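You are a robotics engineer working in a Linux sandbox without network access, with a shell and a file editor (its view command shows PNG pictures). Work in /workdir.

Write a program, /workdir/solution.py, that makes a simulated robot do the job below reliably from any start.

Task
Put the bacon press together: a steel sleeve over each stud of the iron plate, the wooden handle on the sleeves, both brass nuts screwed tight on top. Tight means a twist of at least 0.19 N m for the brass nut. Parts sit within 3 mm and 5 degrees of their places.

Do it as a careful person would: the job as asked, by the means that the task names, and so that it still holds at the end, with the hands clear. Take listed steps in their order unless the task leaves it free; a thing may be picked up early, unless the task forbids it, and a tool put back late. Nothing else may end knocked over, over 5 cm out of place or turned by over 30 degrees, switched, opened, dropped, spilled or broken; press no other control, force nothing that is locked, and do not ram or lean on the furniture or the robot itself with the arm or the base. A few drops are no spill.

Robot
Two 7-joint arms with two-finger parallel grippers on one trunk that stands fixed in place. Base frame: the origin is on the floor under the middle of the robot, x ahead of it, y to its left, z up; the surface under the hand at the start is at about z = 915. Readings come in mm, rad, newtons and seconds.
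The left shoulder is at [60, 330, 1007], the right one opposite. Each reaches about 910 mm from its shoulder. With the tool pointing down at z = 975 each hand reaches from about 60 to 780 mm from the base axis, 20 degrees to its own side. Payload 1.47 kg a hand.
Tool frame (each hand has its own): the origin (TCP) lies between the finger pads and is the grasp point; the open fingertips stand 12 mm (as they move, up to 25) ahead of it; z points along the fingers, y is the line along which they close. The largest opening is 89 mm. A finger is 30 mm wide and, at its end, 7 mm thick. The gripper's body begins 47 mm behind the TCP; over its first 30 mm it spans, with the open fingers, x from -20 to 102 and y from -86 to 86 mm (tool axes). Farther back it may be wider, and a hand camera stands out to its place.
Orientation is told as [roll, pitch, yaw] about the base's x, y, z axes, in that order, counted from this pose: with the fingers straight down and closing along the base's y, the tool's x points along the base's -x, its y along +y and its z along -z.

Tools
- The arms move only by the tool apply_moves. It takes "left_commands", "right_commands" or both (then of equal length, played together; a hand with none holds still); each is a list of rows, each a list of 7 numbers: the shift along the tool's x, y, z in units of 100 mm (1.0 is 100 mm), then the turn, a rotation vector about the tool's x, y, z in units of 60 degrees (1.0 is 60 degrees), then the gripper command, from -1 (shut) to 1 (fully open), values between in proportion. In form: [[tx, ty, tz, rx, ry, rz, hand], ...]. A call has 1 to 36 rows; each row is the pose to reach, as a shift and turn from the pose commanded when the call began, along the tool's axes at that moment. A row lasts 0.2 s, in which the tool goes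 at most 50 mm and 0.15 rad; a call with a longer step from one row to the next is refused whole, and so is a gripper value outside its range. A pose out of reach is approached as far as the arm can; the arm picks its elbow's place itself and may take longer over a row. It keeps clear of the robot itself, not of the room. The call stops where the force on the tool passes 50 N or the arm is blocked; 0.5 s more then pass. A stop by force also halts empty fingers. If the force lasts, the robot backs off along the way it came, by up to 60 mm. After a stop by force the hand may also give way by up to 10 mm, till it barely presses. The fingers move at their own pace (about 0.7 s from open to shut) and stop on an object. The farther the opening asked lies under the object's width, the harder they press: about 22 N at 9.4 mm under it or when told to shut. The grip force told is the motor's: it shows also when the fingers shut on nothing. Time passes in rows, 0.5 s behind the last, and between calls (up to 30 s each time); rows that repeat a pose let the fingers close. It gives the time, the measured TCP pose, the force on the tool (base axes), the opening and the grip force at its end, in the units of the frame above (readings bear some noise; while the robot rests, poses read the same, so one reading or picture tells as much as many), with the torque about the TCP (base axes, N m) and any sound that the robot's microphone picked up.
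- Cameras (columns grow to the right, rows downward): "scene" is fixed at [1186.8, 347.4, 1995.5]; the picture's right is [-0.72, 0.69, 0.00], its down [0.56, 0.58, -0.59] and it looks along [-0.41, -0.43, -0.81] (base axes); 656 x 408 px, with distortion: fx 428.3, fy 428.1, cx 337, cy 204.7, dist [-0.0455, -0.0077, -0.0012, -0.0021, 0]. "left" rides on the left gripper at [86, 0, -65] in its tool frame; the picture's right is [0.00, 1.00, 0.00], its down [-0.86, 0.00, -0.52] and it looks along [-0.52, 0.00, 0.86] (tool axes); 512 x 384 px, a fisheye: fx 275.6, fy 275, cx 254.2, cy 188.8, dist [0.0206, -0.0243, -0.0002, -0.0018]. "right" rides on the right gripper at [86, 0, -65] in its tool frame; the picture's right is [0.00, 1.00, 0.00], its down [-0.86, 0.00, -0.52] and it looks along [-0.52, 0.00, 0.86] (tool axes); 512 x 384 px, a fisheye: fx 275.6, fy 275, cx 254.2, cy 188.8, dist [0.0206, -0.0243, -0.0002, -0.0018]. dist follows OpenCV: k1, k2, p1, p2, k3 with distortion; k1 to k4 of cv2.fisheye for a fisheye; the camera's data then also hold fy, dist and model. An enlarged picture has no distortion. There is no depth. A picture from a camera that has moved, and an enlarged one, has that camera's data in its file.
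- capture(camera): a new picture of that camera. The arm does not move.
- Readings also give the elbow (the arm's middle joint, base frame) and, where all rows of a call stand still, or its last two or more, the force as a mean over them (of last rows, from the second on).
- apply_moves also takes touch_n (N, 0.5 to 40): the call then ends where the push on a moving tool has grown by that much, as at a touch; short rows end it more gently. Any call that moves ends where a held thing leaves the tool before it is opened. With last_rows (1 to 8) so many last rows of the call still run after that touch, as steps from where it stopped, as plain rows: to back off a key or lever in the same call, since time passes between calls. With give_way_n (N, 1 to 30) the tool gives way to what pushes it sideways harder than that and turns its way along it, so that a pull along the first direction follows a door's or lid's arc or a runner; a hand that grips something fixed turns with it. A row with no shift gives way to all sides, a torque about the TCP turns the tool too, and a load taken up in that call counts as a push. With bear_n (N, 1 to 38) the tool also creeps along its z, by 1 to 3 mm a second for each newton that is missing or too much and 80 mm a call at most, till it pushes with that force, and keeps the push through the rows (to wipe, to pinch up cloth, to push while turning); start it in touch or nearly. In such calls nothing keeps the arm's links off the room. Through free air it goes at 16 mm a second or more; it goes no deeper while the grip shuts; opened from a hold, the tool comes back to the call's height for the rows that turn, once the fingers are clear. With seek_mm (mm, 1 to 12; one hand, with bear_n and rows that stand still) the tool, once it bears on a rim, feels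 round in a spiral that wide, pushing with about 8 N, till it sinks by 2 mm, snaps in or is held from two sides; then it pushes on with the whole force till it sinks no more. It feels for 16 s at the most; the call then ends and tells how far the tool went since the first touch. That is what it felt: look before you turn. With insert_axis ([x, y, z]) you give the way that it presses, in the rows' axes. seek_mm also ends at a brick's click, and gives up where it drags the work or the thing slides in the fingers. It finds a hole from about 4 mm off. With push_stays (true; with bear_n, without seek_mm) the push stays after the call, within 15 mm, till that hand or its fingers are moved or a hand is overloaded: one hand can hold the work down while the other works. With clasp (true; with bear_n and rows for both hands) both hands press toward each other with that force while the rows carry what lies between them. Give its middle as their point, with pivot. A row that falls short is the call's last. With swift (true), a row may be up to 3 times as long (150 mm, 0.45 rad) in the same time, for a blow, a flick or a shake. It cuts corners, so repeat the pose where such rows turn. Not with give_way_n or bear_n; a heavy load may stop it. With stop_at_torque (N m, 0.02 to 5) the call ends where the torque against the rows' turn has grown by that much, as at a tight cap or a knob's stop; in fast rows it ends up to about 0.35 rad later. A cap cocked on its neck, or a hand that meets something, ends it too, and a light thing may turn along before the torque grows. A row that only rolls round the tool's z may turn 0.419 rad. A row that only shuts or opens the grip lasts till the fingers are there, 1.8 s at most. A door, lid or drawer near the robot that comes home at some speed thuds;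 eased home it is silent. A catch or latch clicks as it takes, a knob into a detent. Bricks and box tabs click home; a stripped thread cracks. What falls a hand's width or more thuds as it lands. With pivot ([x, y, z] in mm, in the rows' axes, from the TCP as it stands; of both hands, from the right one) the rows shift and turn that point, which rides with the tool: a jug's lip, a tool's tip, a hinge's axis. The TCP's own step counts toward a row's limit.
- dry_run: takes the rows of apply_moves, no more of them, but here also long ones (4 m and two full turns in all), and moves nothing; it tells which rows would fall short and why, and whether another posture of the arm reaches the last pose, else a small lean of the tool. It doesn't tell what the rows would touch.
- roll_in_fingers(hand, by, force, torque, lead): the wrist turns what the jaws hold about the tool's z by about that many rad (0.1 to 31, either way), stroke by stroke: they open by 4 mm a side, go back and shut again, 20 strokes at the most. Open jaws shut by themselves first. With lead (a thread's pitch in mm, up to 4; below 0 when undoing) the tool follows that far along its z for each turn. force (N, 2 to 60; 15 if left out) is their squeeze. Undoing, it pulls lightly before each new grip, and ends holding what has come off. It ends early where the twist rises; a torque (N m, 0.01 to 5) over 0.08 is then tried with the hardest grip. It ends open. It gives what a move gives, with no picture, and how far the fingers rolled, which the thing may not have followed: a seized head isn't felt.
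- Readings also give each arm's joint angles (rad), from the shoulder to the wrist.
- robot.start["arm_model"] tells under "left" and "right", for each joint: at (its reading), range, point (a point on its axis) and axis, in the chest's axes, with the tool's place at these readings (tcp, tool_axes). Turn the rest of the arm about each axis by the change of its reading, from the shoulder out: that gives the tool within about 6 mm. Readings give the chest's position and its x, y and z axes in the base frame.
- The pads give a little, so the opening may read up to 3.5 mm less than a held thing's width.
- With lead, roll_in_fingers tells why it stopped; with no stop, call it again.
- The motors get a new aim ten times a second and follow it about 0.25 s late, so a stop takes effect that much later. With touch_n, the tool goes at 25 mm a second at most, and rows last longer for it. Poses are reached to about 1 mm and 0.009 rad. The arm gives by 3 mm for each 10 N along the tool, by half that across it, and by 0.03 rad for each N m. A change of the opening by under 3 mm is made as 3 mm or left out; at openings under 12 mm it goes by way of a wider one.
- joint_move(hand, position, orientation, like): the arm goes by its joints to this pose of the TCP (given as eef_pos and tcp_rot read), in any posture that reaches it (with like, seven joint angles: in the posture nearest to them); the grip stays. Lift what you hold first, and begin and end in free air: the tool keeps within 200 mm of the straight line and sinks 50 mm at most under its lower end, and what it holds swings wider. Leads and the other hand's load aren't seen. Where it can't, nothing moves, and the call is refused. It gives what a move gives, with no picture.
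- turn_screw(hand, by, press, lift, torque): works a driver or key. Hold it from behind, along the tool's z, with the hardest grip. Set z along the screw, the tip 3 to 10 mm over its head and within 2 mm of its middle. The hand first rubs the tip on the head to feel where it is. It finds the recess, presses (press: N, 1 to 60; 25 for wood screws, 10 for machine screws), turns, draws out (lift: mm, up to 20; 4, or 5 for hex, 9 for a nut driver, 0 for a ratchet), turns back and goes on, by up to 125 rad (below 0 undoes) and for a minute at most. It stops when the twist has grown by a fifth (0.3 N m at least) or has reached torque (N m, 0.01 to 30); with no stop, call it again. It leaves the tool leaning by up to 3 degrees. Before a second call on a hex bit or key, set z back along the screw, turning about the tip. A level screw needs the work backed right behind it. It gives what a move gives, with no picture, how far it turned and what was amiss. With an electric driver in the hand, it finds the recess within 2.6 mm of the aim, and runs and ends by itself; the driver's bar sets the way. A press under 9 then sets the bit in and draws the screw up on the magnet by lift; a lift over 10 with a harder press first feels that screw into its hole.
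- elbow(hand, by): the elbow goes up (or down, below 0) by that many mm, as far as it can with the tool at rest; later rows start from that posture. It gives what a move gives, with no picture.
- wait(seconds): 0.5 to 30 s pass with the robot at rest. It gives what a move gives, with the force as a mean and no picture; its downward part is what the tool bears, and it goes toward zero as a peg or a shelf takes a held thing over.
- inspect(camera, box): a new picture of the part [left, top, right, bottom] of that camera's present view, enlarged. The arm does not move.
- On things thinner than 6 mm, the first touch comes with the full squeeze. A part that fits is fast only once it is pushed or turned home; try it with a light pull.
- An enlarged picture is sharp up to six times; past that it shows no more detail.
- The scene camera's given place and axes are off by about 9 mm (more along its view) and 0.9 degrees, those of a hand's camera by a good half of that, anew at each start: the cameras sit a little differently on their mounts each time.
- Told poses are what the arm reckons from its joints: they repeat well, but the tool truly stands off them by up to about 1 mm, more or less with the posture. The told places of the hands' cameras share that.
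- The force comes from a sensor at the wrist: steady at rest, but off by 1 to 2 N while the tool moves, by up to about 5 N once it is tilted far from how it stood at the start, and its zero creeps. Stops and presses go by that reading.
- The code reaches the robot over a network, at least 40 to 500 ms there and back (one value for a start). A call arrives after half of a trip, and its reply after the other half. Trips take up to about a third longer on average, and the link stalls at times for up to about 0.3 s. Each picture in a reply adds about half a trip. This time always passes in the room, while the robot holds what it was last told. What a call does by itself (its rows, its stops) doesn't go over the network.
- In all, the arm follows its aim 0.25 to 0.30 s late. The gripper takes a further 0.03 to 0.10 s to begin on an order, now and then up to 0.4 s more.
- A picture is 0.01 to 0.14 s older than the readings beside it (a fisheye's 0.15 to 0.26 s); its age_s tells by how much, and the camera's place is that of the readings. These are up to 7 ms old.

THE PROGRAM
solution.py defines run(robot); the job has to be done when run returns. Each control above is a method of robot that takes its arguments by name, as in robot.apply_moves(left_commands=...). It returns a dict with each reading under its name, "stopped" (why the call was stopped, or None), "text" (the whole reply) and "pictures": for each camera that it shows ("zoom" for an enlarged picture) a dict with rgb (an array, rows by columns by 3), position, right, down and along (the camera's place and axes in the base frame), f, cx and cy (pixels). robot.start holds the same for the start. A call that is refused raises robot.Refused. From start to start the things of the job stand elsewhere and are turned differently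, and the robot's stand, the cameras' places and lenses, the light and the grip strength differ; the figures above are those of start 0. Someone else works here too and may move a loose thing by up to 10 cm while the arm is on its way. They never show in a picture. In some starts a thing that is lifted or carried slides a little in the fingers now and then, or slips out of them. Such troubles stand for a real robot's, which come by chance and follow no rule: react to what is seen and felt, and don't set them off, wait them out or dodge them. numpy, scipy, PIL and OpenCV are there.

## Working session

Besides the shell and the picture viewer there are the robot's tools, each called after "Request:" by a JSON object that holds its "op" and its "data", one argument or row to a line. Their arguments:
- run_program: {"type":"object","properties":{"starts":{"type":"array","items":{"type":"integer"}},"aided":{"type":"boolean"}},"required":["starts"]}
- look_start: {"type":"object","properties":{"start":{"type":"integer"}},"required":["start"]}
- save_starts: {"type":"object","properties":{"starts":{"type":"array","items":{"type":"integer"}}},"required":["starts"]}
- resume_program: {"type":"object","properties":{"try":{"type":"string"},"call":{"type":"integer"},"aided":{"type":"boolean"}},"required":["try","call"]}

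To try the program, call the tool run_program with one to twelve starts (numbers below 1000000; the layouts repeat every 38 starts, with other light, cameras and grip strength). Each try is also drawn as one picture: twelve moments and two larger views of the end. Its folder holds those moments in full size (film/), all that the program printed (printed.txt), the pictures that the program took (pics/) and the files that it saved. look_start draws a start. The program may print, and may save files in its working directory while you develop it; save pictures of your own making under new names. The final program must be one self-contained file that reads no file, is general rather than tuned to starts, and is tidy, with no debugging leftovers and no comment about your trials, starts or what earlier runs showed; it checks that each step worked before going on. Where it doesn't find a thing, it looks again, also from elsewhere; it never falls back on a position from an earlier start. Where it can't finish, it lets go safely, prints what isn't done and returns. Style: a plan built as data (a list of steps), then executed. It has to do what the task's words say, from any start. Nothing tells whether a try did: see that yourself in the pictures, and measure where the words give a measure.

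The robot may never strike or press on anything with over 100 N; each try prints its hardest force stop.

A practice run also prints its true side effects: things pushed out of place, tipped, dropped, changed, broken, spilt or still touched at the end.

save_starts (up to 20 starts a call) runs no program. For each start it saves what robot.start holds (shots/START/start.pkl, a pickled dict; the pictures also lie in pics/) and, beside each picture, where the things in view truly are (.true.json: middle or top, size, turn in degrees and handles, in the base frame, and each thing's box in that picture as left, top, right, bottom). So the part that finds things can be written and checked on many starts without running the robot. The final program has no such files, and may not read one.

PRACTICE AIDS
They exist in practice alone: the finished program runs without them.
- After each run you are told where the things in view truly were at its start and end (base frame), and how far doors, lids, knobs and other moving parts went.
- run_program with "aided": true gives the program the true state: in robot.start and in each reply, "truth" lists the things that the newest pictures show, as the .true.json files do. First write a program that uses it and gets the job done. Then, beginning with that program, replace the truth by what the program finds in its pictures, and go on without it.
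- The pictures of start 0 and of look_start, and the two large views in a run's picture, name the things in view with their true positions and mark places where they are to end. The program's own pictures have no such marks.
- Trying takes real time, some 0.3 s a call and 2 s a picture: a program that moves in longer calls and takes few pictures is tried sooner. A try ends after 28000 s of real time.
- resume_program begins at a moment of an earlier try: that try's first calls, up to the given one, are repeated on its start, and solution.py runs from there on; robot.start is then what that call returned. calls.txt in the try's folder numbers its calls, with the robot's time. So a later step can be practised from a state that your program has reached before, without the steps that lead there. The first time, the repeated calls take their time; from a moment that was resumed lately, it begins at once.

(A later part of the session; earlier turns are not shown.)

```bash
cd /workdir; wc -l src/*.py; cat src/a_base.py src/b_see.py
```

```text
  236 src/a_base.py
  217 src/b_see.py
  320 src/c_hand.py
  494 src/d_job.py
 1267 total
"""Put the bacon press together: a sleeve on each stud, the handle on the sleeves, both nuts tight.

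Lengths are in mm and angles in degrees unless a name or a robot call says otherwise.
"""
from dataclasses import dataclass, replace
from itertools import product

import cv2
import numpy as np
from scipy.optimize import least_squares, minimize
from scipy.spatial.transform import Rotation

UP = np.array([0.0, 0.0, 1.0])
DOWN = np.diag([-1.0, 1.0, -1.0])
COUNTER = 915.0
STUD_TIP = COUNTER + 77.0
STUD_OFFSET = 45.0
HANDLE_TOP = COUNTER + 65.0
CLEAR = STUD_TIP + 14.0
FINGERTIP = 25.5
SPARE = 18.0
THREAD_PITCH = 1.0
ELBOW_UP = [0.4, -0.3, 0.0, 1.8, 0.0, 1.7, -1.2]
FAINT, SURE = 0.6, 0.8


class Mishap(Exception):
    """A step did not turn out as meant and may be tried again."""


# Geometry

def unit(vector):
    return vector / np.linalg.norm(vector)


def turn(vector):
    return Rotation.from_rotvec(vector).as_matrix()


def yawed(degrees):
    return turn(UP * np.radians(degrees))


def wrap(degrees):
    return (degrees + 180.0) % 360.0 - 180.0


def bearing(vector):
    return np.degrees(np.arctan2(vector[1], vector[0]))


def elevation(vector):
    return np.degrees(np.arctan2(vector[2], np.hypot(vector[0], vector[1])))


def apart(a, b):
    return np.hypot(a[0] - b[0], a[1] - b[1])


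def posed(roll, pitch, yaw=0.0):
    return Rotation.from_euler("xyz", [roll, pitch, yaw], degrees=True).as_matrix()


def tool_axes(heading, lean=0.0):
    """Tool axes for a heading about the vertical and a lean that lifts the camera's side."""
    return posed(0.0, lean, heading) @ DOWN


# Outlines: rows of a point and a tangent, about a thing's middle, for an eye at a given place

def ring(radius, centre, count, start=0.0, sweep=360.0):
    angle = np.radians(start + sweep * (np.arange(count) + 0.5) / count)
    out = np.c_[np.cos(angle), np.sin(angle), 0 * angle]
    return np.c_[centre + radius * out, np.cross(UP, out)]


def line(first, last, count):
    return np.c_[np.linspace(first, last, count), np.tile(unit(np.subtract(last, first)), (count, 1))]


def flanks(radius, top, bottom, eye, count):
    side = yawed(bearing(eye))[:, 1] * radius
    return np.vstack([line(s + UP * top, s + UP * bottom, count) for s in (side, -side)])


def slab(length, width, height, corner, fillet, eye):
    """Silhouette of a block with round corners and edges."""
    x, y, pieces = length / 2 - corner, width / 2 - corner, []
    for quarter, (a, b) in enumerate([(1, 1), (-1, 1), (-1, -1), (1, -1)]):
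        pieces.append(ring(corner, (a * x, b * y, 0), 4, 90.0 * quarter, 90.0))
    for s in (1, -1):
        pieces.append(line([s * x, s * width / 2, 0], [-s * x, s * width / 2, 0], 18))
        pieces.append(line([s * length / 2, -s * y, 0], [s * length / 2, s * y, 0], int(18 * y / x) + 2))
    points, tangents = np.hsplit(np.vstack(pieces), 2)
    out = np.cross(tangents, UP)
    slant = np.arctan2(((eye - points) * out).sum(1), eye[2])[:, None]
    drop = np.sign(slant) * (height / 2 - fillet) + fillet * np.sin(slant)
    return np.c_[points + out * fillet * (np.cos(slant) - 1) - UP * drop, tangents]


def two_faced(outline):
    """The outline of a thing whose underside is like its top."""
    mirror = np.array([1.0, 1.0, -1.0])
    return lambda eye: outline(eye) if eye[2] >= 0.0 else outline(eye * mirror) * np.tile(mirror, 2)


@two_faced
def sleeve_outline(eye):
    rise = elevation(eye - UP * 18.0)
    count = 20 if rise > 25.0 else 8
    pieces = [ring(8.62, UP * 18.0, 2 * count)]
    if rise > 12.0:
        pieces += [ring(4.12, UP * 18.0, count), ring(3.33, UP * 17.35, count)]
    if rise < 75.0:
        pieces += [flanks(9.0, 16.0, -16.0, eye, 10), ring(9.0, UP * -17.5, 14, bearing(eye) - 80.0, 160.0)]
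    return np.vstack(pieces)


def nut_outline(eye):
    """A knurled disc with a hub beneath it."""
    rise, near = elevation(eye), bearing(eye)
    if rise > 25.0:
        return np.vstack([ring(11.93, UP * 7.5, 44), ring(3.39, UP * 7.5, 26)])
    if rise < -25.0:
        return np.vstack([ring(11.93, UP * -2.5, 32, near - 125.0, 250.0), ring(7.0, UP * -7.5, 36),
                          ring(3.32, UP * -6.9, 14)])
    sweep = 160.0 if abs(rise) < 10.0 else 360.0
    return np.vstack([ring(11.93, UP * 7.5, 24, near - 80.0, sweep if rise > 0.0 else 160.0),
                      ring(11.93, UP * -2.5, 18, near - 80.0, 160.0), flanks(12.8, 6.0, -1.0, eye, 6),
                      ring(7.0, UP * -7.5, 16, near - 80.0, sweep if rise < 0.0 else 160.0),
                      flanks(7.0, -5.0, -7.0, eye, 3)])


@two_faced
def handle_outline(eye):
    if abs(eye[1]) > 2.0 * eye[2]:
        side = posed(-90.0 * np.sign(eye[1]), 0.0)
        return (slab(135.4, 18.0, 28.3, 2.2, 8.9, eye @ side).reshape(-1, 3) @ side.T).reshape(-1, 6)
    holes = [ring(3.55, (s * STUD_OFFSET, 0, 9.0), 26) for s in (1, -1)]
    return np.vstack(holes + [slab(135.4, 28.3, 18.0, 8.9, 2.2, eye)])


def plate_outline(eye):
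    return slab(177.0, 111.0, 8.0, 13.7, 3.0, eye)


def stud_outline(eye):
    return np.vstack([ring(1.96, 0 * UP, 24), flanks(3.04, -2.0, -11.0, eye, 8),
                      ring(3.04, UP * -1.5, 12, bearing(eye) + 90.0, 180.0),
                      ring(3.04, UP * -11.65, 12, bearing(eye) - 90.0, 180.0)])


# Things

def turned(*levels):
    """Points on a round body, from its radius at some heights."""
    return np.vstack([ring(radius, UP * height, 24, 7.5)[:, :3] for radius, height in levels])


def block(*sizes):
    spans = [np.linspace(-size / 2, size / 2, int(size / 9) + 2) for size in sizes]
    return np.stack(np.meshgrid(*spans), -1).reshape(-1, 3)


class Kind:
    """A sort of thing.

    Its seat is the height of its middle on the studs, its bite how much of it the fingers take. Guises and falls
    are the rolls and pitches in which it may lie after a slip: those that look much like upright, and the others.
    """

    def __init__(self, name, outline, shape, count=1, seat=0.0, bite=0.0, guises=(), falls=()):
        self.name, self.outline, self.shape, self.count = name, outline, shape, count
        self.seat, self.bite, self.guises, self.falls = seat, bite, guises, falls
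        self.length, self.width, self.height = np.ptp(shape, axis=0)
        self.round = self.length < self.width + 1.0


PLATE = Kind("plate", plate_outline, block(177.0, 111.0, 8.0))
STUD = Kind("stud", stud_outline, block(6.0, 6.0, 24.0))
SLEEVE = Kind("sleeve", sleeve_outline, turned(*[(9.0, height) for height in np.linspace(-18.0, 18.0, 7)]),
              count=2, seat=COUNTER + 29.0, bite=20.0, falls=[(0, 90), (0, 67), (0, -67)])
HANDLE = Kind("handle", handle_outline, block(135.4, 28.0, 18.0),
              count=1, seat=COUNTER + 56.0, bite=15.5, guises=[(0, 7), (0, -7)], falls=[(90, 0), (20, 0), (-20, 0)])
NUT = Kind("nut", nut_outline, turned((7.0, -7.5), (13.0, -2.5), (13.0, 2.5), (13.0, 7.5), (3.0, 7.5)),
           count=2, seat=COUNTER + 78.0, bite=12.5, guises=[(180, 0)], falls=[(0, 90), (0, -90), (0, 43), (0, -43)])
PARTS = (HANDLE, NUT, SLEEVE)


@dataclass(frozen=True, eq=False)
class Thing:
    """A thing's middle and axes (z along its hole), and how well a picture bore out its outline.

    The score is the mean over the whole outline, the support the mean over its weaker half.
    """
    kind: Kind
    centre: np.ndarray
    axes: np.ndarray
    score: float = 0.0
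    support: float = 0.0

    @property
    def upright(self):
        return self.axes[2, 2] > 0.999

    @property
    def plumb(self):
        """Whether it looks the same however it is turned about the vertical."""
        return self.kind.round and abs(self.axes[2, 2]) > 0.999

    @property
    def depth(self):
        """How far its underside lies below its middle."""
        return -(self.kind.shape @ self.axes[2]).min()

    @property
    def foot(self):
        cloud = self.cloud()
        return cloud[cloud[:, 2] < cloud[:, 2].min() + 0.5].mean(0)

    @property
    def credible(self):
        """Whether it shows all round; a fallen part has to show better, since any corner looks like half of one."""
        return self.score > SURE and self.support > (0.3 if self.upright or self.plumb else 0.5)

    @property
    def merit(self):
        """A rank among rival fits, which favours the usual stance."""
        return self.support + 0.3 * self.score + 0.15 * self.upright

    def at(self, height):
        return replace(self, centre=np.r_[self.centre[:2], height])

    def cloud(self):
        return self.centre + self.kind.shape @ self.axes.T


# Seeing

def sample(image, pixels):
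    pixels = pixels.astype(np.float32)
    return cv2.remap(image, pixels[..., 0], pixels[..., 1], cv2.INTER_LINEAR)


def shift(direction, span):
    """A freedom for View.fit: a twist that moves an outline by about 1 mm, and how far to search."""
    return np.r_[direction, 0.0, 0.0, 0.0], span


def spin(thing, axis, degrees):
    radius = 0.8 * np.linalg.norm(np.cross(thing.cloud() - thing.centre, axis), axis=1).max()
    return np.r_[0.0, 0.0, 0.0, axis / radius], np.radians(degrees) * radius


def level(thing, span, degrees=0.0):
    """Freedoms of a thing that rests on a level surface."""
    shifts = [shift([1.0, 0.0, 0.0], span), shift([0.0, 1.0, 0.0], span)]
    return shifts if thing.plumb else shifts + [spin(thing, UP, degrees)]


class View:
    """A picture together with the corrected place of its camera."""

    def __init__(self, picture, fix):
        self.lens, self.rgb, self.slopes = picture, picture["rgb"], {}
        self.correct(fix)

    def correct(self, fix):
        told = np.array([self.lens[key] for key in ("right", "down", "along")]).T
        self.place, self.axes = self.lens["position"] + told @ fix[:3], told @ turn(fix[3:])
        return self

    def project(self, points):
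        return pixels_of((points - self.place) @ self.axes, self.lens)

    def scale(self, point):
        return self.lens["f"] / np.linalg.norm(point - self.place)

    def nearer(self, thing, rise):
        """The freedom along the line of sight, by so much height either way."""
        way = (self.place - thing.centre) / max(thing.kind.length, thing.kind.height)
        return shift(way, rise / abs(way[2]))

    def slid_to(self, thing, height):
        """The thing, moved along the line of sight until its middle is at a height."""
        sight = thing.centre + UP * thing.depth / 2 - self.place
        return replace(thing, centre=thing.centre + sight * (height - thing.centre[2]) / sight[2])

    def hides(self, points, point):
        """Whether any of some points lies on the line of sight through a point."""
        offsets, sight = points - self.place, unit(point - self.place)
        return (np.linalg.norm(offsets - np.outer(offsets @ sight, sight), axis=1) < 7.0).any()

    def edges(self, blur):
        """Structure tensor of the picture at a blur in pixels, and the level of its grain."""
        if blur not in self.slopes:
            image = cv2.GaussianBlur(np.log(self.rgb.astype(np.float32) + 20.0), (0, 0), blur)
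            gx, gy = cv2.Sobel(image, -1, 1, 0), cv2.Sobel(image, -1, 0, 1)
            tensor = np.dstack([(gx * gx).sum(2), (gx * gy).sum(2), (gy * gy).sum(2)])
            grain = np.sqrt(np.median(tensor[..., 0] + tensor[..., 2]))
            self.slopes[blur] = tensor, 1.5 * grain + 0.03 / blur
        return self.slopes[blur]

    def agreement(self, points, tangents, blur):
        """How well the picture's edges run along a line at each of its points (0: not at all)."""
        tensor, grain = self.edges(blur)
        pixels = self.project(points)
        way = self.project(points + 0.05 * tangents) - pixels
        x, y = np.moveaxis(way / (np.linalg.norm(way, axis=-1, keepdims=True) + 1e-9), -1, 0)
        xx, xy, yy = np.moveaxis(sample(tensor, pixels), -1, 0)
        along = np.maximum(xx * x * x + 2 * xy * x * y + yy * y * y, 0.0)
        across = np.maximum(xx + yy - along, 0.0)
        return np.log((np.sqrt(across) + grain) / (np.sqrt(along) + grain))

    def fit(self, thing, freedoms, coarse, starts=10):
        """The thing, moved within its freedoms to where its outline best lies on the picture's edges.

        The search is refined from so many of the best places on a grid; with none, from where the thing is.
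        """
        outline = thing.kind.outline((self.place - thing.centre) @ thing.axes)
        points, tangents = outline[:, :3] @ thing.axes.T, outline[:, 3:] @ thing.axes.T
        twists, spans = (np.array(column) for column in zip(*freedoms))
        scale = self.scale(thing.centre)

        def scores(amounts, blur):
            moves = np.atleast_2d(amounts) @ twists
            back = turn(-moves[:, 3:])
            return self.agreement(thing.centre + moves[:, None, :3] + points @ back, tangents @ back, blur)

        def cost(amounts, blur):
            return np.maximum(np.abs(amounts) - spans - step, 0.0).sum() - scores(amounts, blur).mean()

        def refined(amounts, blurs):
            for blur in blurs:
                simplex = amounts + np.vstack([0 * amounts, np.eye(len(amounts)) * blur / scale])
                options = dict(initial_simplex=simplex, xatol=0.03, fatol=2e-3)
                amounts = minimize(cost, amounts, args=(blur,), method="Nelder-Mead", options=options).x
            return amounts

        step = max(coarse, 1.0 / scale)
        blurs = sorted({round(max(scale * mm, 1.0), 1) for mm in (0.7 * coarse, 0.3 * coarse, 0.1)}, reverse=True)
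        grid = np.meshgrid(*[step * np.arange(-count, count + 1) for count in spans // step * bool(starts)])
        grid = np.stack(grid, -1).reshape(-1, len(spans))
        batches = np.array_split(grid, len(grid) // 1000 + 1)
        order = np.argsort(np.concatenate([-scores(batch, blurs[0]).mean(1) for batch in batches]))
        ends = [refined(grid[index], blurs[-2:] if rank else blurs) for rank, index in enumerate(order[:starts or 1])]
        best = min(ends, key=lambda amounts: cost(amounts, blurs[-1]))
        move, ranked = best @ twists, np.sort(scores(best, blurs[-1])[0])
        return Thing(thing.kind, thing.centre + move[:3], turn(move[3:]) @ thing.axes,
                     ranked.mean(), ranked[:len(ranked) // 2].mean())

    def recognise(self, guess, floors, span, coarse):
        """The best fit of a part near the line of sight to a guess, on a floor between two heights."""
        def depth(thing):
            return [self.nearer(thing, np.ptp(floors) / 2)] if np.ptp(floors) else []

        def resting(axes, coarse, starts):
            thing = replace(guess, axes=axes)
            thing = self.slid_to(thing, np.mean(floors) + thing.depth)
            return self.fit(thing, level(thing, span, 7.0) + depth(thing), coarse, starts if np.ptp(floors) else 1)

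        def leaning(thing):
            for _ in range(2):
                tips = [spin(thing, axis, 25.0) for axis in thing.axes.T[:2 if kind.round else 3]]
                thing = self.fit(thing, level(thing, 8.0)[:2] + depth(thing) + tips, coarse, 0)
            return thing

        kind, yaw = guess.kind, bearing(guess.axes[:, 0])
        fits = [resting(axes, coarse, 10) for axes in [yawed(yaw)] + ([] if guess.upright else [guess.axes])]
        fits += [resting(posed(*guise, yaw), coarse, 4) for guise in kind.guises]
        if max(thing.support for thing in fits) < SURE:
            fits += [resting(posed(*fall, heading), 1.5 * coarse, 2) for fall in kind.falls[:None if np.ptp(floors) else 1]
                     for heading in (np.arange(0.0, 180.0, 15.0) if kind.round else [yaw])]
        fits.sort(key=lambda thing: -thing.merit)
        if np.ptp(floors) and fits[0].support < 1.2:
            leaners = [leaning(thing) for thing in fits[:3]]
            fits += [thing for thing in leaners if thing.merit > fits[0].merit + 0.2 and not thing.upright]
        return max(fits, key=lambda thing: thing.merit)


def pixels_of(local, lens):
    flat, depth = local[..., :2], local[..., 2:]
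    if lens.get("model") == "fisheye":
        off = np.linalg.norm(flat, axis=-1, keepdims=True) + 1e-9
        angle = np.minimum(np.arctan2(off, depth), 1.35)
        flat = flat / off * angle * np.polyval(np.r_[lens["dist"][::-1], 1.0], angle ** 2)
    else:
        flat = flat / np.maximum(depth, 1.0)
    return flat * [lens["f"], lens.get("fy", lens["f"])] + [lens["cx"], lens["cy"]]


class Chart:
    """The counter from above, drawn from one picture, with the places where a part may lie."""
    PITCH = 2.0
    GROUND = np.stack(np.broadcast_arrays(np.arange(160.0, 900.0, PITCH)[:, None],
                                          np.arange(-600.0, 600.0, PITCH), COUNTER + 10.0), -1)

    def __init__(self, view, seen):
        colour = np.log(sample(view.rgb, view.project(self.GROUND)).astype(np.float32) + 8.0)
        light = colour.mean(2)
        low, high = np.percentile(light[seen], [70, 92])
        colour -= np.median(colour[seen & (light >= low) & (light <= high)], axis=0)
        self.light = colour.mean(2)
        red, green, blue = np.moveaxis(colour, -1, 0)
        yellow = (green - blue > 0.56) & (red - green < 0.62 * (green - blue))
        self.masks = {NUT: seen & yellow, HANDLE: seen & (red - blue > 0.36) & ~yellow,
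                      PLATE: seen & (self.light < -0.9) & (red - blue < 0.3)}
        white = self.shrunk(seen & (self.light > -0.55) & (red - blue < 0.25), 8.0)
        hull = np.zeros(seen.shape, np.uint8)
        if white.any():
            cv2.fillConvexPoly(hull, cv2.convexHull(cv2.findNonZero(white.astype(np.uint8))), 1)
        near = np.linalg.norm(self.GROUND[..., :2] - view.place[:2], axis=-1) < 420.0
        self.searched = self.shrunk(seen, 8.0) & near & ~self.shrunk(hull == 0, 25.0)
        self.counter = self.GROUND[~self.shrunk(hull == 0, 8.0)]
        self.bare = white & near & (np.hypot(*np.gradient(cv2.GaussianBlur(self.light, (0, 0), 1.0))) < 0.035)

    @classmethod
    def shrunk(cls, mask, distance):
        return cv2.distanceTransform(mask.astype(np.uint8), cv2.DIST_L2, 5) * cls.PITCH > distance

    def on_counter(self, thing):
        return (apart(self.counter.T, thing.centre) < self.PITCH).any()

    def peaks(self, response, least, radius):
        """Cells where a response peaks, strongest first."""
        size = 2 * int(radius / self.PITCH) + 1
        top = response >= cv2.dilate(response, np.ones((size, size)))
        kept = []
        for cell in sorted(map(tuple, np.argwhere(top & self.searched & (response > least))), key=response.item)[::-1]:
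            if all(apart(cell, other) * self.PITCH > radius for other in kept):
                kept.append(cell)
        return kept

    def patches(self, kind):
        """Guesses for a kind of thing from its colour and size."""
        reach = int((kind.length / 2 + 30.0) / self.PITCH)
        offsets = np.moveaxis(np.mgrid[-reach:reach + 1, -reach:reach + 1], 0, -1) * self.PITCH
        yaws, responses = [0.0] if kind.round else np.arange(0.0, 180.0, 6.0), []
        for yaw in yaws:
            beyond = (np.abs(offsets @ yawed(yaw)[:2, :2]) - [kind.length / 2, kind.width / 2]).max(-1)
            inside, around = beyond < -2.0, (beyond > 6.0) & (beyond < 16.0)
            kernel = (inside / inside.sum() - 1.5 * around / around.sum()).astype(np.float32)
            responses.append(cv2.filter2D(self.masks[kind].astype(np.float32), -1, kernel))
        best = np.argmax(responses, axis=0)
        cells = self.peaks(np.max(responses, axis=0), 0.2 if kind.round else 0.4, kind.length * 0.8)
        return [Thing(kind, self.GROUND[cell], yawed(yaws[best[cell]])) for cell in cells[:kind.count + 2]]

    def specks(self):
        """Guesses for a sleeve, which has no colour of its own: small things, plainest first."""
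        corners = cv2.cornerMinEigenVal(cv2.GaussianBlur(self.light, (0, 0), 0.8), 7)
        cells = self.peaks(np.sqrt(np.maximum(corners, 0.0)), 0.012, 18.0)
        return [Thing(SLEEVE, self.GROUND[cell], np.eye(3)) for cell in cells]
```

```bash
cd /workdir; cat src/c_hand.py
```

```text
# Moving

class Hand:
    """One arm with its gripper and camera."""

    def __init__(self, robot, side):
        self.robot, self.side = robot, side
        self.sign = 1.0 if side == "left" else -1.0
        self.shoulder = np.array([60.0, 330.0 * self.sign, 1007.0])
        self.home = np.array([250.0, 420.0 * self.sign, 1170.0])
        self.perch = np.array([390.0, 190.0 * self.sign, 1170.0])
        self.grip, self.held, self.span = 1.0, None, 0.0
        self.fix, self.bias = np.zeros(6), np.zeros(3)
        self.read(robot.start)
        self.lens = robot.start["pictures"][side]
        told = View(self.lens, self.fix)
        self.mount, self.mount_axes = (told.place - self.tcp) @ self.axes, self.axes.T @ told.axes

    def read(self, reply):
        self.tcp = reply[self.side + "_eef_pos"] + self.bias
        self.axes = Rotation.from_euler("xyz", reply[self.side + "_tcp_rot"]).as_matrix() @ DOWN
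        self.width = reply[self.side + "_grip_width"]
        self.force = np.array(reply[self.side + "_ft_force"], float)  #D
        self.torque = np.array(reply[self.side + "_torque"], float)  #D
        self.squeeze = reply[self.side + "_finger_force"]  #D
        self.joints = np.array(reply[self.side + "_joint angles"])  #D
        self.wrist = np.degrees(reply[self.side + "_joint angles"][6])
        return reply

    def align(self, stands):
        """Split the camera's told offsets from the TCP into its place on the hand and a bias of the readings."""
        factors = np.vstack([np.c_[axes, np.eye(3)[:, :2]] for axes, _ in stands])
        solved = np.linalg.lstsq(factors, np.concatenate([offset for _, offset in stands]), rcond=None)[0]
        self.mount, self.bias = solved[:3], np.r_[solved[3:], 0.0]

    @property
    def heading(self):
        return bearing(self.axes[:, 1]) - 90.0

    def azimuth(self, point):
        return bearing(point - self.shoulder)

    def wrist_at(self, tcp, axes):
        """About where the last joint would stand in a pose."""
        return self.sign * wrap(bearing(axes[:, 1]) + 90.0 - self.azimuth(tcp))

    def slack(self, tcp, axes):
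        """How much farther the arm could stretch in a pose; below 0 the pose is out of reach."""
        to_wrist = tcp - 247.0 * axes[:, 2] - self.shoulder
        along = to_wrist @ axes[:, 2]
        return 648.8 - np.hypot(along, np.linalg.norm(to_wrist - along * axes[:, 2]) - 76.0)

    def strain(self, poses):
        """A cost for a set of poses that grows near the arm's limits."""
        slack = min(self.slack(*pose) for pose in poses)
        wrist = max(abs(self.wrist_at(*pose)) for pose in poses)
        if slack < 2.0 or wrist > 148.0:
            return np.inf
        return max(0.0, 35.0 - slack) / 12.0 + (wrist / 130.0) ** 4

    def drawn_in(self, tcp, axes):
        """The nearest place toward the shoulder that is within easy reach."""
        inward = yawed(self.azimuth(tcp))[:, 0] * -5.0
        for _ in range(80):
            if self.slack(tcp, axes) > 6.0:
                break
            tcp = tcp + inward
        return tcp

    def rows(self, rows, **options):
        commands = [[float(value) for value in (*row, self.grip)] for row in rows]
        reply = self.read(self.robot.apply_moves(**{self.side + "_commands": commands}, **options))
        note('   mv', self.side[0], len(rows), options, self.tcp, 'w', self.width, self.squeeze, 'F', self.force, 'T', self.torque, 'J', self.joints, reply['stopped'])  #D
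        if self.held and self.width < self.span - 6.0:
            name, self.held = self.held.kind.name, None
            raise Mishap(f"the {name} slipped out of the {self.side} hand")
        return reply["stopped"]

    def move(self, tcp, axes=None, opening=None, step=40.0, rest=1, **options):
        """Go straight to a pose; tells why the move was stopped, if it was."""
        if opening is not None:
            self.grip = np.clip(opening / 44.5 - 1.0, -1.0, 1.0)
        way = (tcp - self.tcp) @ self.axes
        swing = np.zeros(3) if axes is None else Rotation.from_matrix(self.axes.T @ axes).as_rotvec()
        count = int(np.clip(np.ceil(max(np.linalg.norm(way) / step, np.linalg.norm(swing) / 0.13)), 1, 36 - rest))
        last = np.r_[way / 100.0, swing / np.radians(60.0)]
        return self.rows([last * min(row / count, 1.0) for row in range(1, count + rest + 1)], **options)

    def go(self, tcp, axes, **options):
        """Go through free air to a pose, turning the way that the wrist allows."""
        wrist = self.wrist + wrap(self.wrist_at(self.tcp, self.axes) - self.wrist)
        swing = self.sign * (self.wrist_at(tcp, axes) - wrist) + wrap(self.azimuth(tcp) - self.azimuth(self.tcp))
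        legs = int(abs(swing) // 140.0) + 1
        for left in range(legs, 1, -1):
            if self.move(self.tcp + (tcp - self.tcp) / left, yawed(swing / legs) @ self.axes, rest=0, **options):
                raise Mishap(f"the {self.side} arm was stopped on its way")
        for _ in range(2):
            if self.move(tcp, axes, **options):
                raise Mishap(f"the {self.side} arm was stopped on its way")
            if np.linalg.norm(self.tcp - tcp) < 4.0 and np.abs(self.axes - axes).max() < 0.04:
                return
        raise Mishap(f"the {self.side} arm fell short of a pose")

    def settle(self, tcp, axes):
        """Go to a pose nearby and take out what is left of the arm's error."""
        self.go(tcp, axes, step=15.0)
        for _ in range(3):
            if apart(self.tcp, tcp) < 0.45 and np.abs(self.axes - axes).max() < 0.006:
                break
            self.move(tcp, axes)

    def set_opening(self, opening):
        self.move(self.tcp, opening=opening, rest=4)

    def backed_off(self, tcp, axes):
        """The place behind a pose, along the tool, where the fingers pass over the studs."""
        lowest = tcp[2] + FINGERTIP * axes[2, 2] - 15.0 * abs(axes[2, 0])
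        return tcp + axes[:, 2] * min(0.0, (CLEAR + 4.0 - lowest) / axes[2, 2])

    def withdraw(self):
        clear = self.backed_off(self.tcp, self.axes)
        if np.linalg.norm(clear - self.tcp) > 2.0:
            self.move(self.drawn_in(clear, self.axes), step=10.0)

    def get_ready(self):
        """Rise to the perch and bring the elbow up, so that every joint has room for the next reach."""
        self.withdraw()
        if self.move(self.perch) or self.tcp[2] < CLEAR + 80.0:
            raise Mishap(f"the {self.side} arm cannot rise")
        self.read(self.robot.joint_move(hand=self.side, position=self.perch.tolist(),
                                        orientation=[0.0, 0.0, self.sign * np.pi / 2], like=ELBOW_UP))
        note('   ready', self.tcp, self.joints)  #D

    def park(self):
        if np.linalg.norm(self.tcp - self.home) > 10.0:
            self.get_ready()
            self.go(self.home, self.axes)

    def view_of(self, picture):
        """The view in a picture of this hand's camera, which also tells best where the hand has come to rest."""
        told = View(picture, np.zeros(6))
        self.axes = told.axes @ self.mount_axes.T
        self.tcp = told.place - self.axes @ self.mount
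        return told.correct(self.fix)

    def capture(self):
        return self.view_of(self.robot.capture(camera=self.side)["pictures"][self.side])

    def camera(self):
        place, axes = self.tcp + self.axes @ self.mount, self.axes @ self.mount_axes
        return place + axes @ self.fix[:3], axes @ turn(self.fix[3:])

    def look(self, thing, margin):
        """An enlarged picture of a thing and a margin round it."""
        place, axes = self.camera()
        pixels = pixels_of((thing.cloud() - place) @ axes, self.lens)
        size = np.array(self.lens["rgb"].shape[1::-1]) - 1
        half = np.ptp(pixels, axis=0).max() / 2 + margin * self.lens["f"] / np.linalg.norm(thing.centre - place)
        half = int(np.clip(half, 36, size.min() // 2))
        middle = np.clip((pixels.min(0) + pixels.max(0)) / 2, half, size - half).astype(int)
        reply = self.robot.inspect(camera=self.side, box=[int(edge) for edge in (*(middle - half), *(middle + half))])
        return self.view_of(reply["pictures"]["zoom"])

    def sees(self, points):
        """Which points are in the camera's picture and not behind the shut fingers."""
        place, axes = self.camera()
        middle = np.array(self.lens["rgb"].shape[1::-1]) / 2
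        off = pixels_of((points - place) @ axes, self.lens) - middle
        framed = (np.abs(off) < middle - 4.0).all(-1) & (np.linalg.norm(off, axis=-1) < self.lens["f"])
        eye, sight = (place - self.tcp) @ self.axes, (points - place) @ self.axes
        share = (17.0 - eye[0]) / np.minimum(sight[..., 0], -1e-6)
        y, z = eye[1] + share * sight[..., 1], eye[2] + share * sight[..., 2]
        hidden = (share < 1.0) & (z < 29.0) & (np.abs(y) < np.interp(z, [-36, -14, 12, 14], [90, 24, 20, 11]))
        return framed & ~hidden

    def take(self, thing):
        self.held = replace(thing, centre=(thing.centre - self.tcp) @ self.axes, axes=self.axes.T @ thing.axes)
        self.span = self.width + 1.0

    def load(self):
        """The held part in the base frame."""
        return replace(self.held, centre=self.tcp + self.axes @ self.held.centre, axes=self.axes @ self.held.axes)

    def raise_load(self):
        self.move(self.tcp + carried(self.load()).centre - self.load().centre, step=10.0)

    def release(self):
        self.held = None
        self.set_opening(self.span + SPARE)
        self.withdraw()

    def rolling_pose(self, nut, heading):
        """Fingertips round a nut and just above the handle, tipped outward no more than the arm's reach needs."""
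        for tip in np.radians(np.arange(7.0)):
            axes = turn(-tip * yawed(self.azimuth(nut.centre))[:, 1]) @ tool_axes(heading)
            tcp = nut.at(HANDLE_TOP + 5.0 + 27.0 * tip).centre - FINGERTIP * axes[:, 2]
            if self.slack(tcp, axes) > 8.0:
                break
        return tcp, axes

    def roll(self, nut, angle, twist):
        """Roll a nut in the fingers by up to so many rad; tells whether the wrist felt the twist in N m."""
        self.settle(*self.rolling_pose(nut, self.heading))
        reply = self.read(self.robot.roll_in_fingers(hand=self.side, by=angle, lead=THREAD_PITCH, torque=twist))
        note(' roll', angle, twist, self.tcp - nut.centre, reply[self.side + '_tcp_rot'], reply.get('fingers rolled'), reply.get('strokes'), reply['stopped'])  #D
        return "torque asked" in (reply["stopped"] or "")


# Choosing grips

LEANS = np.arange(-26.0, 65.0, 6.0)
LARGEST_SWING = 78.0
PAD = np.mgrid[-10.0:10.5, 0.0:1.0, -6.5:9.0:0.5].reshape(3, -1).T


@dataclass(frozen=True, eq=False)
class Grip:
    """A tool pose that takes a part, the part as it then lies in the tool's frame, and how it is to stand next."""
    tcp: np.ndarray
    axes: np.ndarray
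    held: Thing
    stance: np.ndarray
    cost: float
    for_studs: bool = False

    @property
    def opening(self):
        return np.ptp(self.held.cloud()[:, 1]) + SPARE

    @property
    def manner(self):
        return (self.for_studs, *np.r_[self.held.centre / 40.0, self.held.axes.flat, self.stance.flat].round(2))

    def unlike(self, other):
        return max(np.abs(np.subtract(self.manner, other.manner)).max(), np.abs(self.axes - other.axes).max())


def pose_for(held, target):
    """The tool pose that brings a held part to a target."""
    axes = target.axes @ held.axes.T
    return target.centre - axes @ held.centre, axes


def carried(thing):
    """The thing at the height where it passes over the studs."""
    return thing.at(max(CLEAR + thing.depth, thing.centre[2]))


def grips_on(part):
    """Grips that put an upright part on the studs, turn a fallen one toward upright, or just move one."""
    kind = part.kind
    start = bearing(part.axes[:, 2 if kind.round and not part.plumb else 0])
    for heading in start + np.arange(0.0, 360.0, 15.0 if kind.round else 180.0):
        axes = yawed(heading).T @ part.axes
        if part.upright:
            yield from (mounting_grip(part, heading, lean) for lean in (0.0, 10.0, 20.0, 30.0))
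        if not kind.round:
            pitch = -elevation(axes[:, 0]) * np.sign(axes[0, 0])
            for roll, lean, along in product([0.0] if abs(axes[2, 2]) > 0.7 else [90.0, -90.0], (0.0, 20.0),
                                             (0.0, 22.0, -22.0, 44.0, -44.0)):
                yield from moving_grips(part, heading, pitch + lean, (roll, pitch), (0.53 * roll, 0.0), along)
        elif abs(axes[1, 2]) > 0.9 and abs(axes[0, 2]) < 0.1:
            lie = (-90.0 * np.sign(axes[1, 2]), 0.0)
            yield from (replace(grip, cost=grip.cost + 10.0) for grip in moving_grips(part, heading, 0.0, lie, lie))
        elif abs(axes[1, 2]) < 0.15 and not part.upright:
            period = 360.0 if kind is NUT else 180.0
            pitches = np.degrees(np.arctan2(axes[0, 2], axes[2, 2])) + period * np.arange(-1, 2)
            for pitch, lean in product(pitches[np.abs(pitches) < period / 2 + 8.0], LEANS):
                swing = -np.clip(pitch, -LARGEST_SWING, LARGEST_SWING)
                if LEANS[0] <= lean + swing <= LEANS[-1]:
                    yield from moving_grips(part, heading, lean, (0.0, pitch), (0.0, pitch + swing))


def mounting_grip(part, heading, lean):
    kind, axes, touch = part.kind, tool_axes(heading, lean), -0.2 * lean
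    rise = max(kind.height / 2 - kind.bite, 2.5 + (15.0 + touch) * np.sin(np.radians(lean)) - kind.height / 2)
    tcp = part.centre + UP * rise - axes @ [touch, 0.0, FINGERTIP]
    held = Thing(kind, (part.centre - tcp) @ axes, tool_axes(0.0, lean).T)
    return Grip(tcp, axes, held, np.eye(3), lean / 12.0, for_studs=True)


def moving_grips(part, heading, lean, lie, stance, along=0.0):
    """The fullest holds that keep the fingertips off the floor, as the part lies and in its next stance.

    Both are given as a roll and a pitch. The second hold also keeps the fingertips above the plate's edge.
    """
    axes, lie, stance = tool_axes(heading, lean), posed(*lie), posed(*stance)
    turned_so = tool_axes(0.0, lean).T @ lie
    held = Thing(part.kind, -along * turned_so[:, 0], turned_so)
    cloud = held.cloud()
    corner = [15.0, (np.ptp(cloud[:, 1]) + SPARE) / 2 + 7.0, 0.0]
    rooms = [PAD @ down + (cloud @ down).max() - np.abs(down) @ corner
             for down in (-held.axes @ lie[2], -held.axes @ stance[2])]
    x, _, z = (PAD[:, None] + cloud[cloud[:, 1] > cloud[:, 1].max() - 0.05]).T
    holds = np.clip(np.minimum(15.0 - np.abs(x), -z), 0.0, 8.0).sum(0) - 0.01 * np.abs(PAD[:, 0])
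    for room in (2.0, PLATE.height + 3.0):
        allowed = holds * (rooms[0] > room) * (rooms[1] > 2.0)
        if allowed.max() > 2.5:
            taken = replace(held, centre=held.centre + PAD[allowed.argmax()] + UP * FINGERTIP)
            cost = abs(lean) / 24.0 + 24.0 / allowed.max() + abs(along) / 30.0
            yield Grip(part.centre - axes @ taken.centre, axes, taken, stance, cost)


def clearance(tcp, axes, opening, points):
    """Least distance between the gripper and some points."""
    gap = opening / 2
    boxes = np.array([[-15, 15, gap + 8, 3, 26], [-15, 15, gap + 18, -20, 3], [-20, 20, gap + 42, -77, -20],
                      [20, 102, 35, -95, -47], [-45, 45, 66, -250, -77]])
    x, y, z = ((points - tcp) @ axes).T[:, :, None]
    beyond = [np.maximum(boxes[:, 0] - x, x - boxes[:, 1]), np.abs(y) - boxes[:, 2],
              np.maximum(boxes[:, 3] - z, z - boxes[:, 4])]
    return np.linalg.norm(np.maximum(beyond, 0.0), axis=0).min()


def crowding(tcp, axes, opening, obstacles):
    """A cost that grows as the open gripper comes near other things."""
    room = clearance(tcp, axes, opening, obstacles)
    return max(0.0, 16.0 - room) / 3.0 + (0.0 if room > 2.0 else 20.0)
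```

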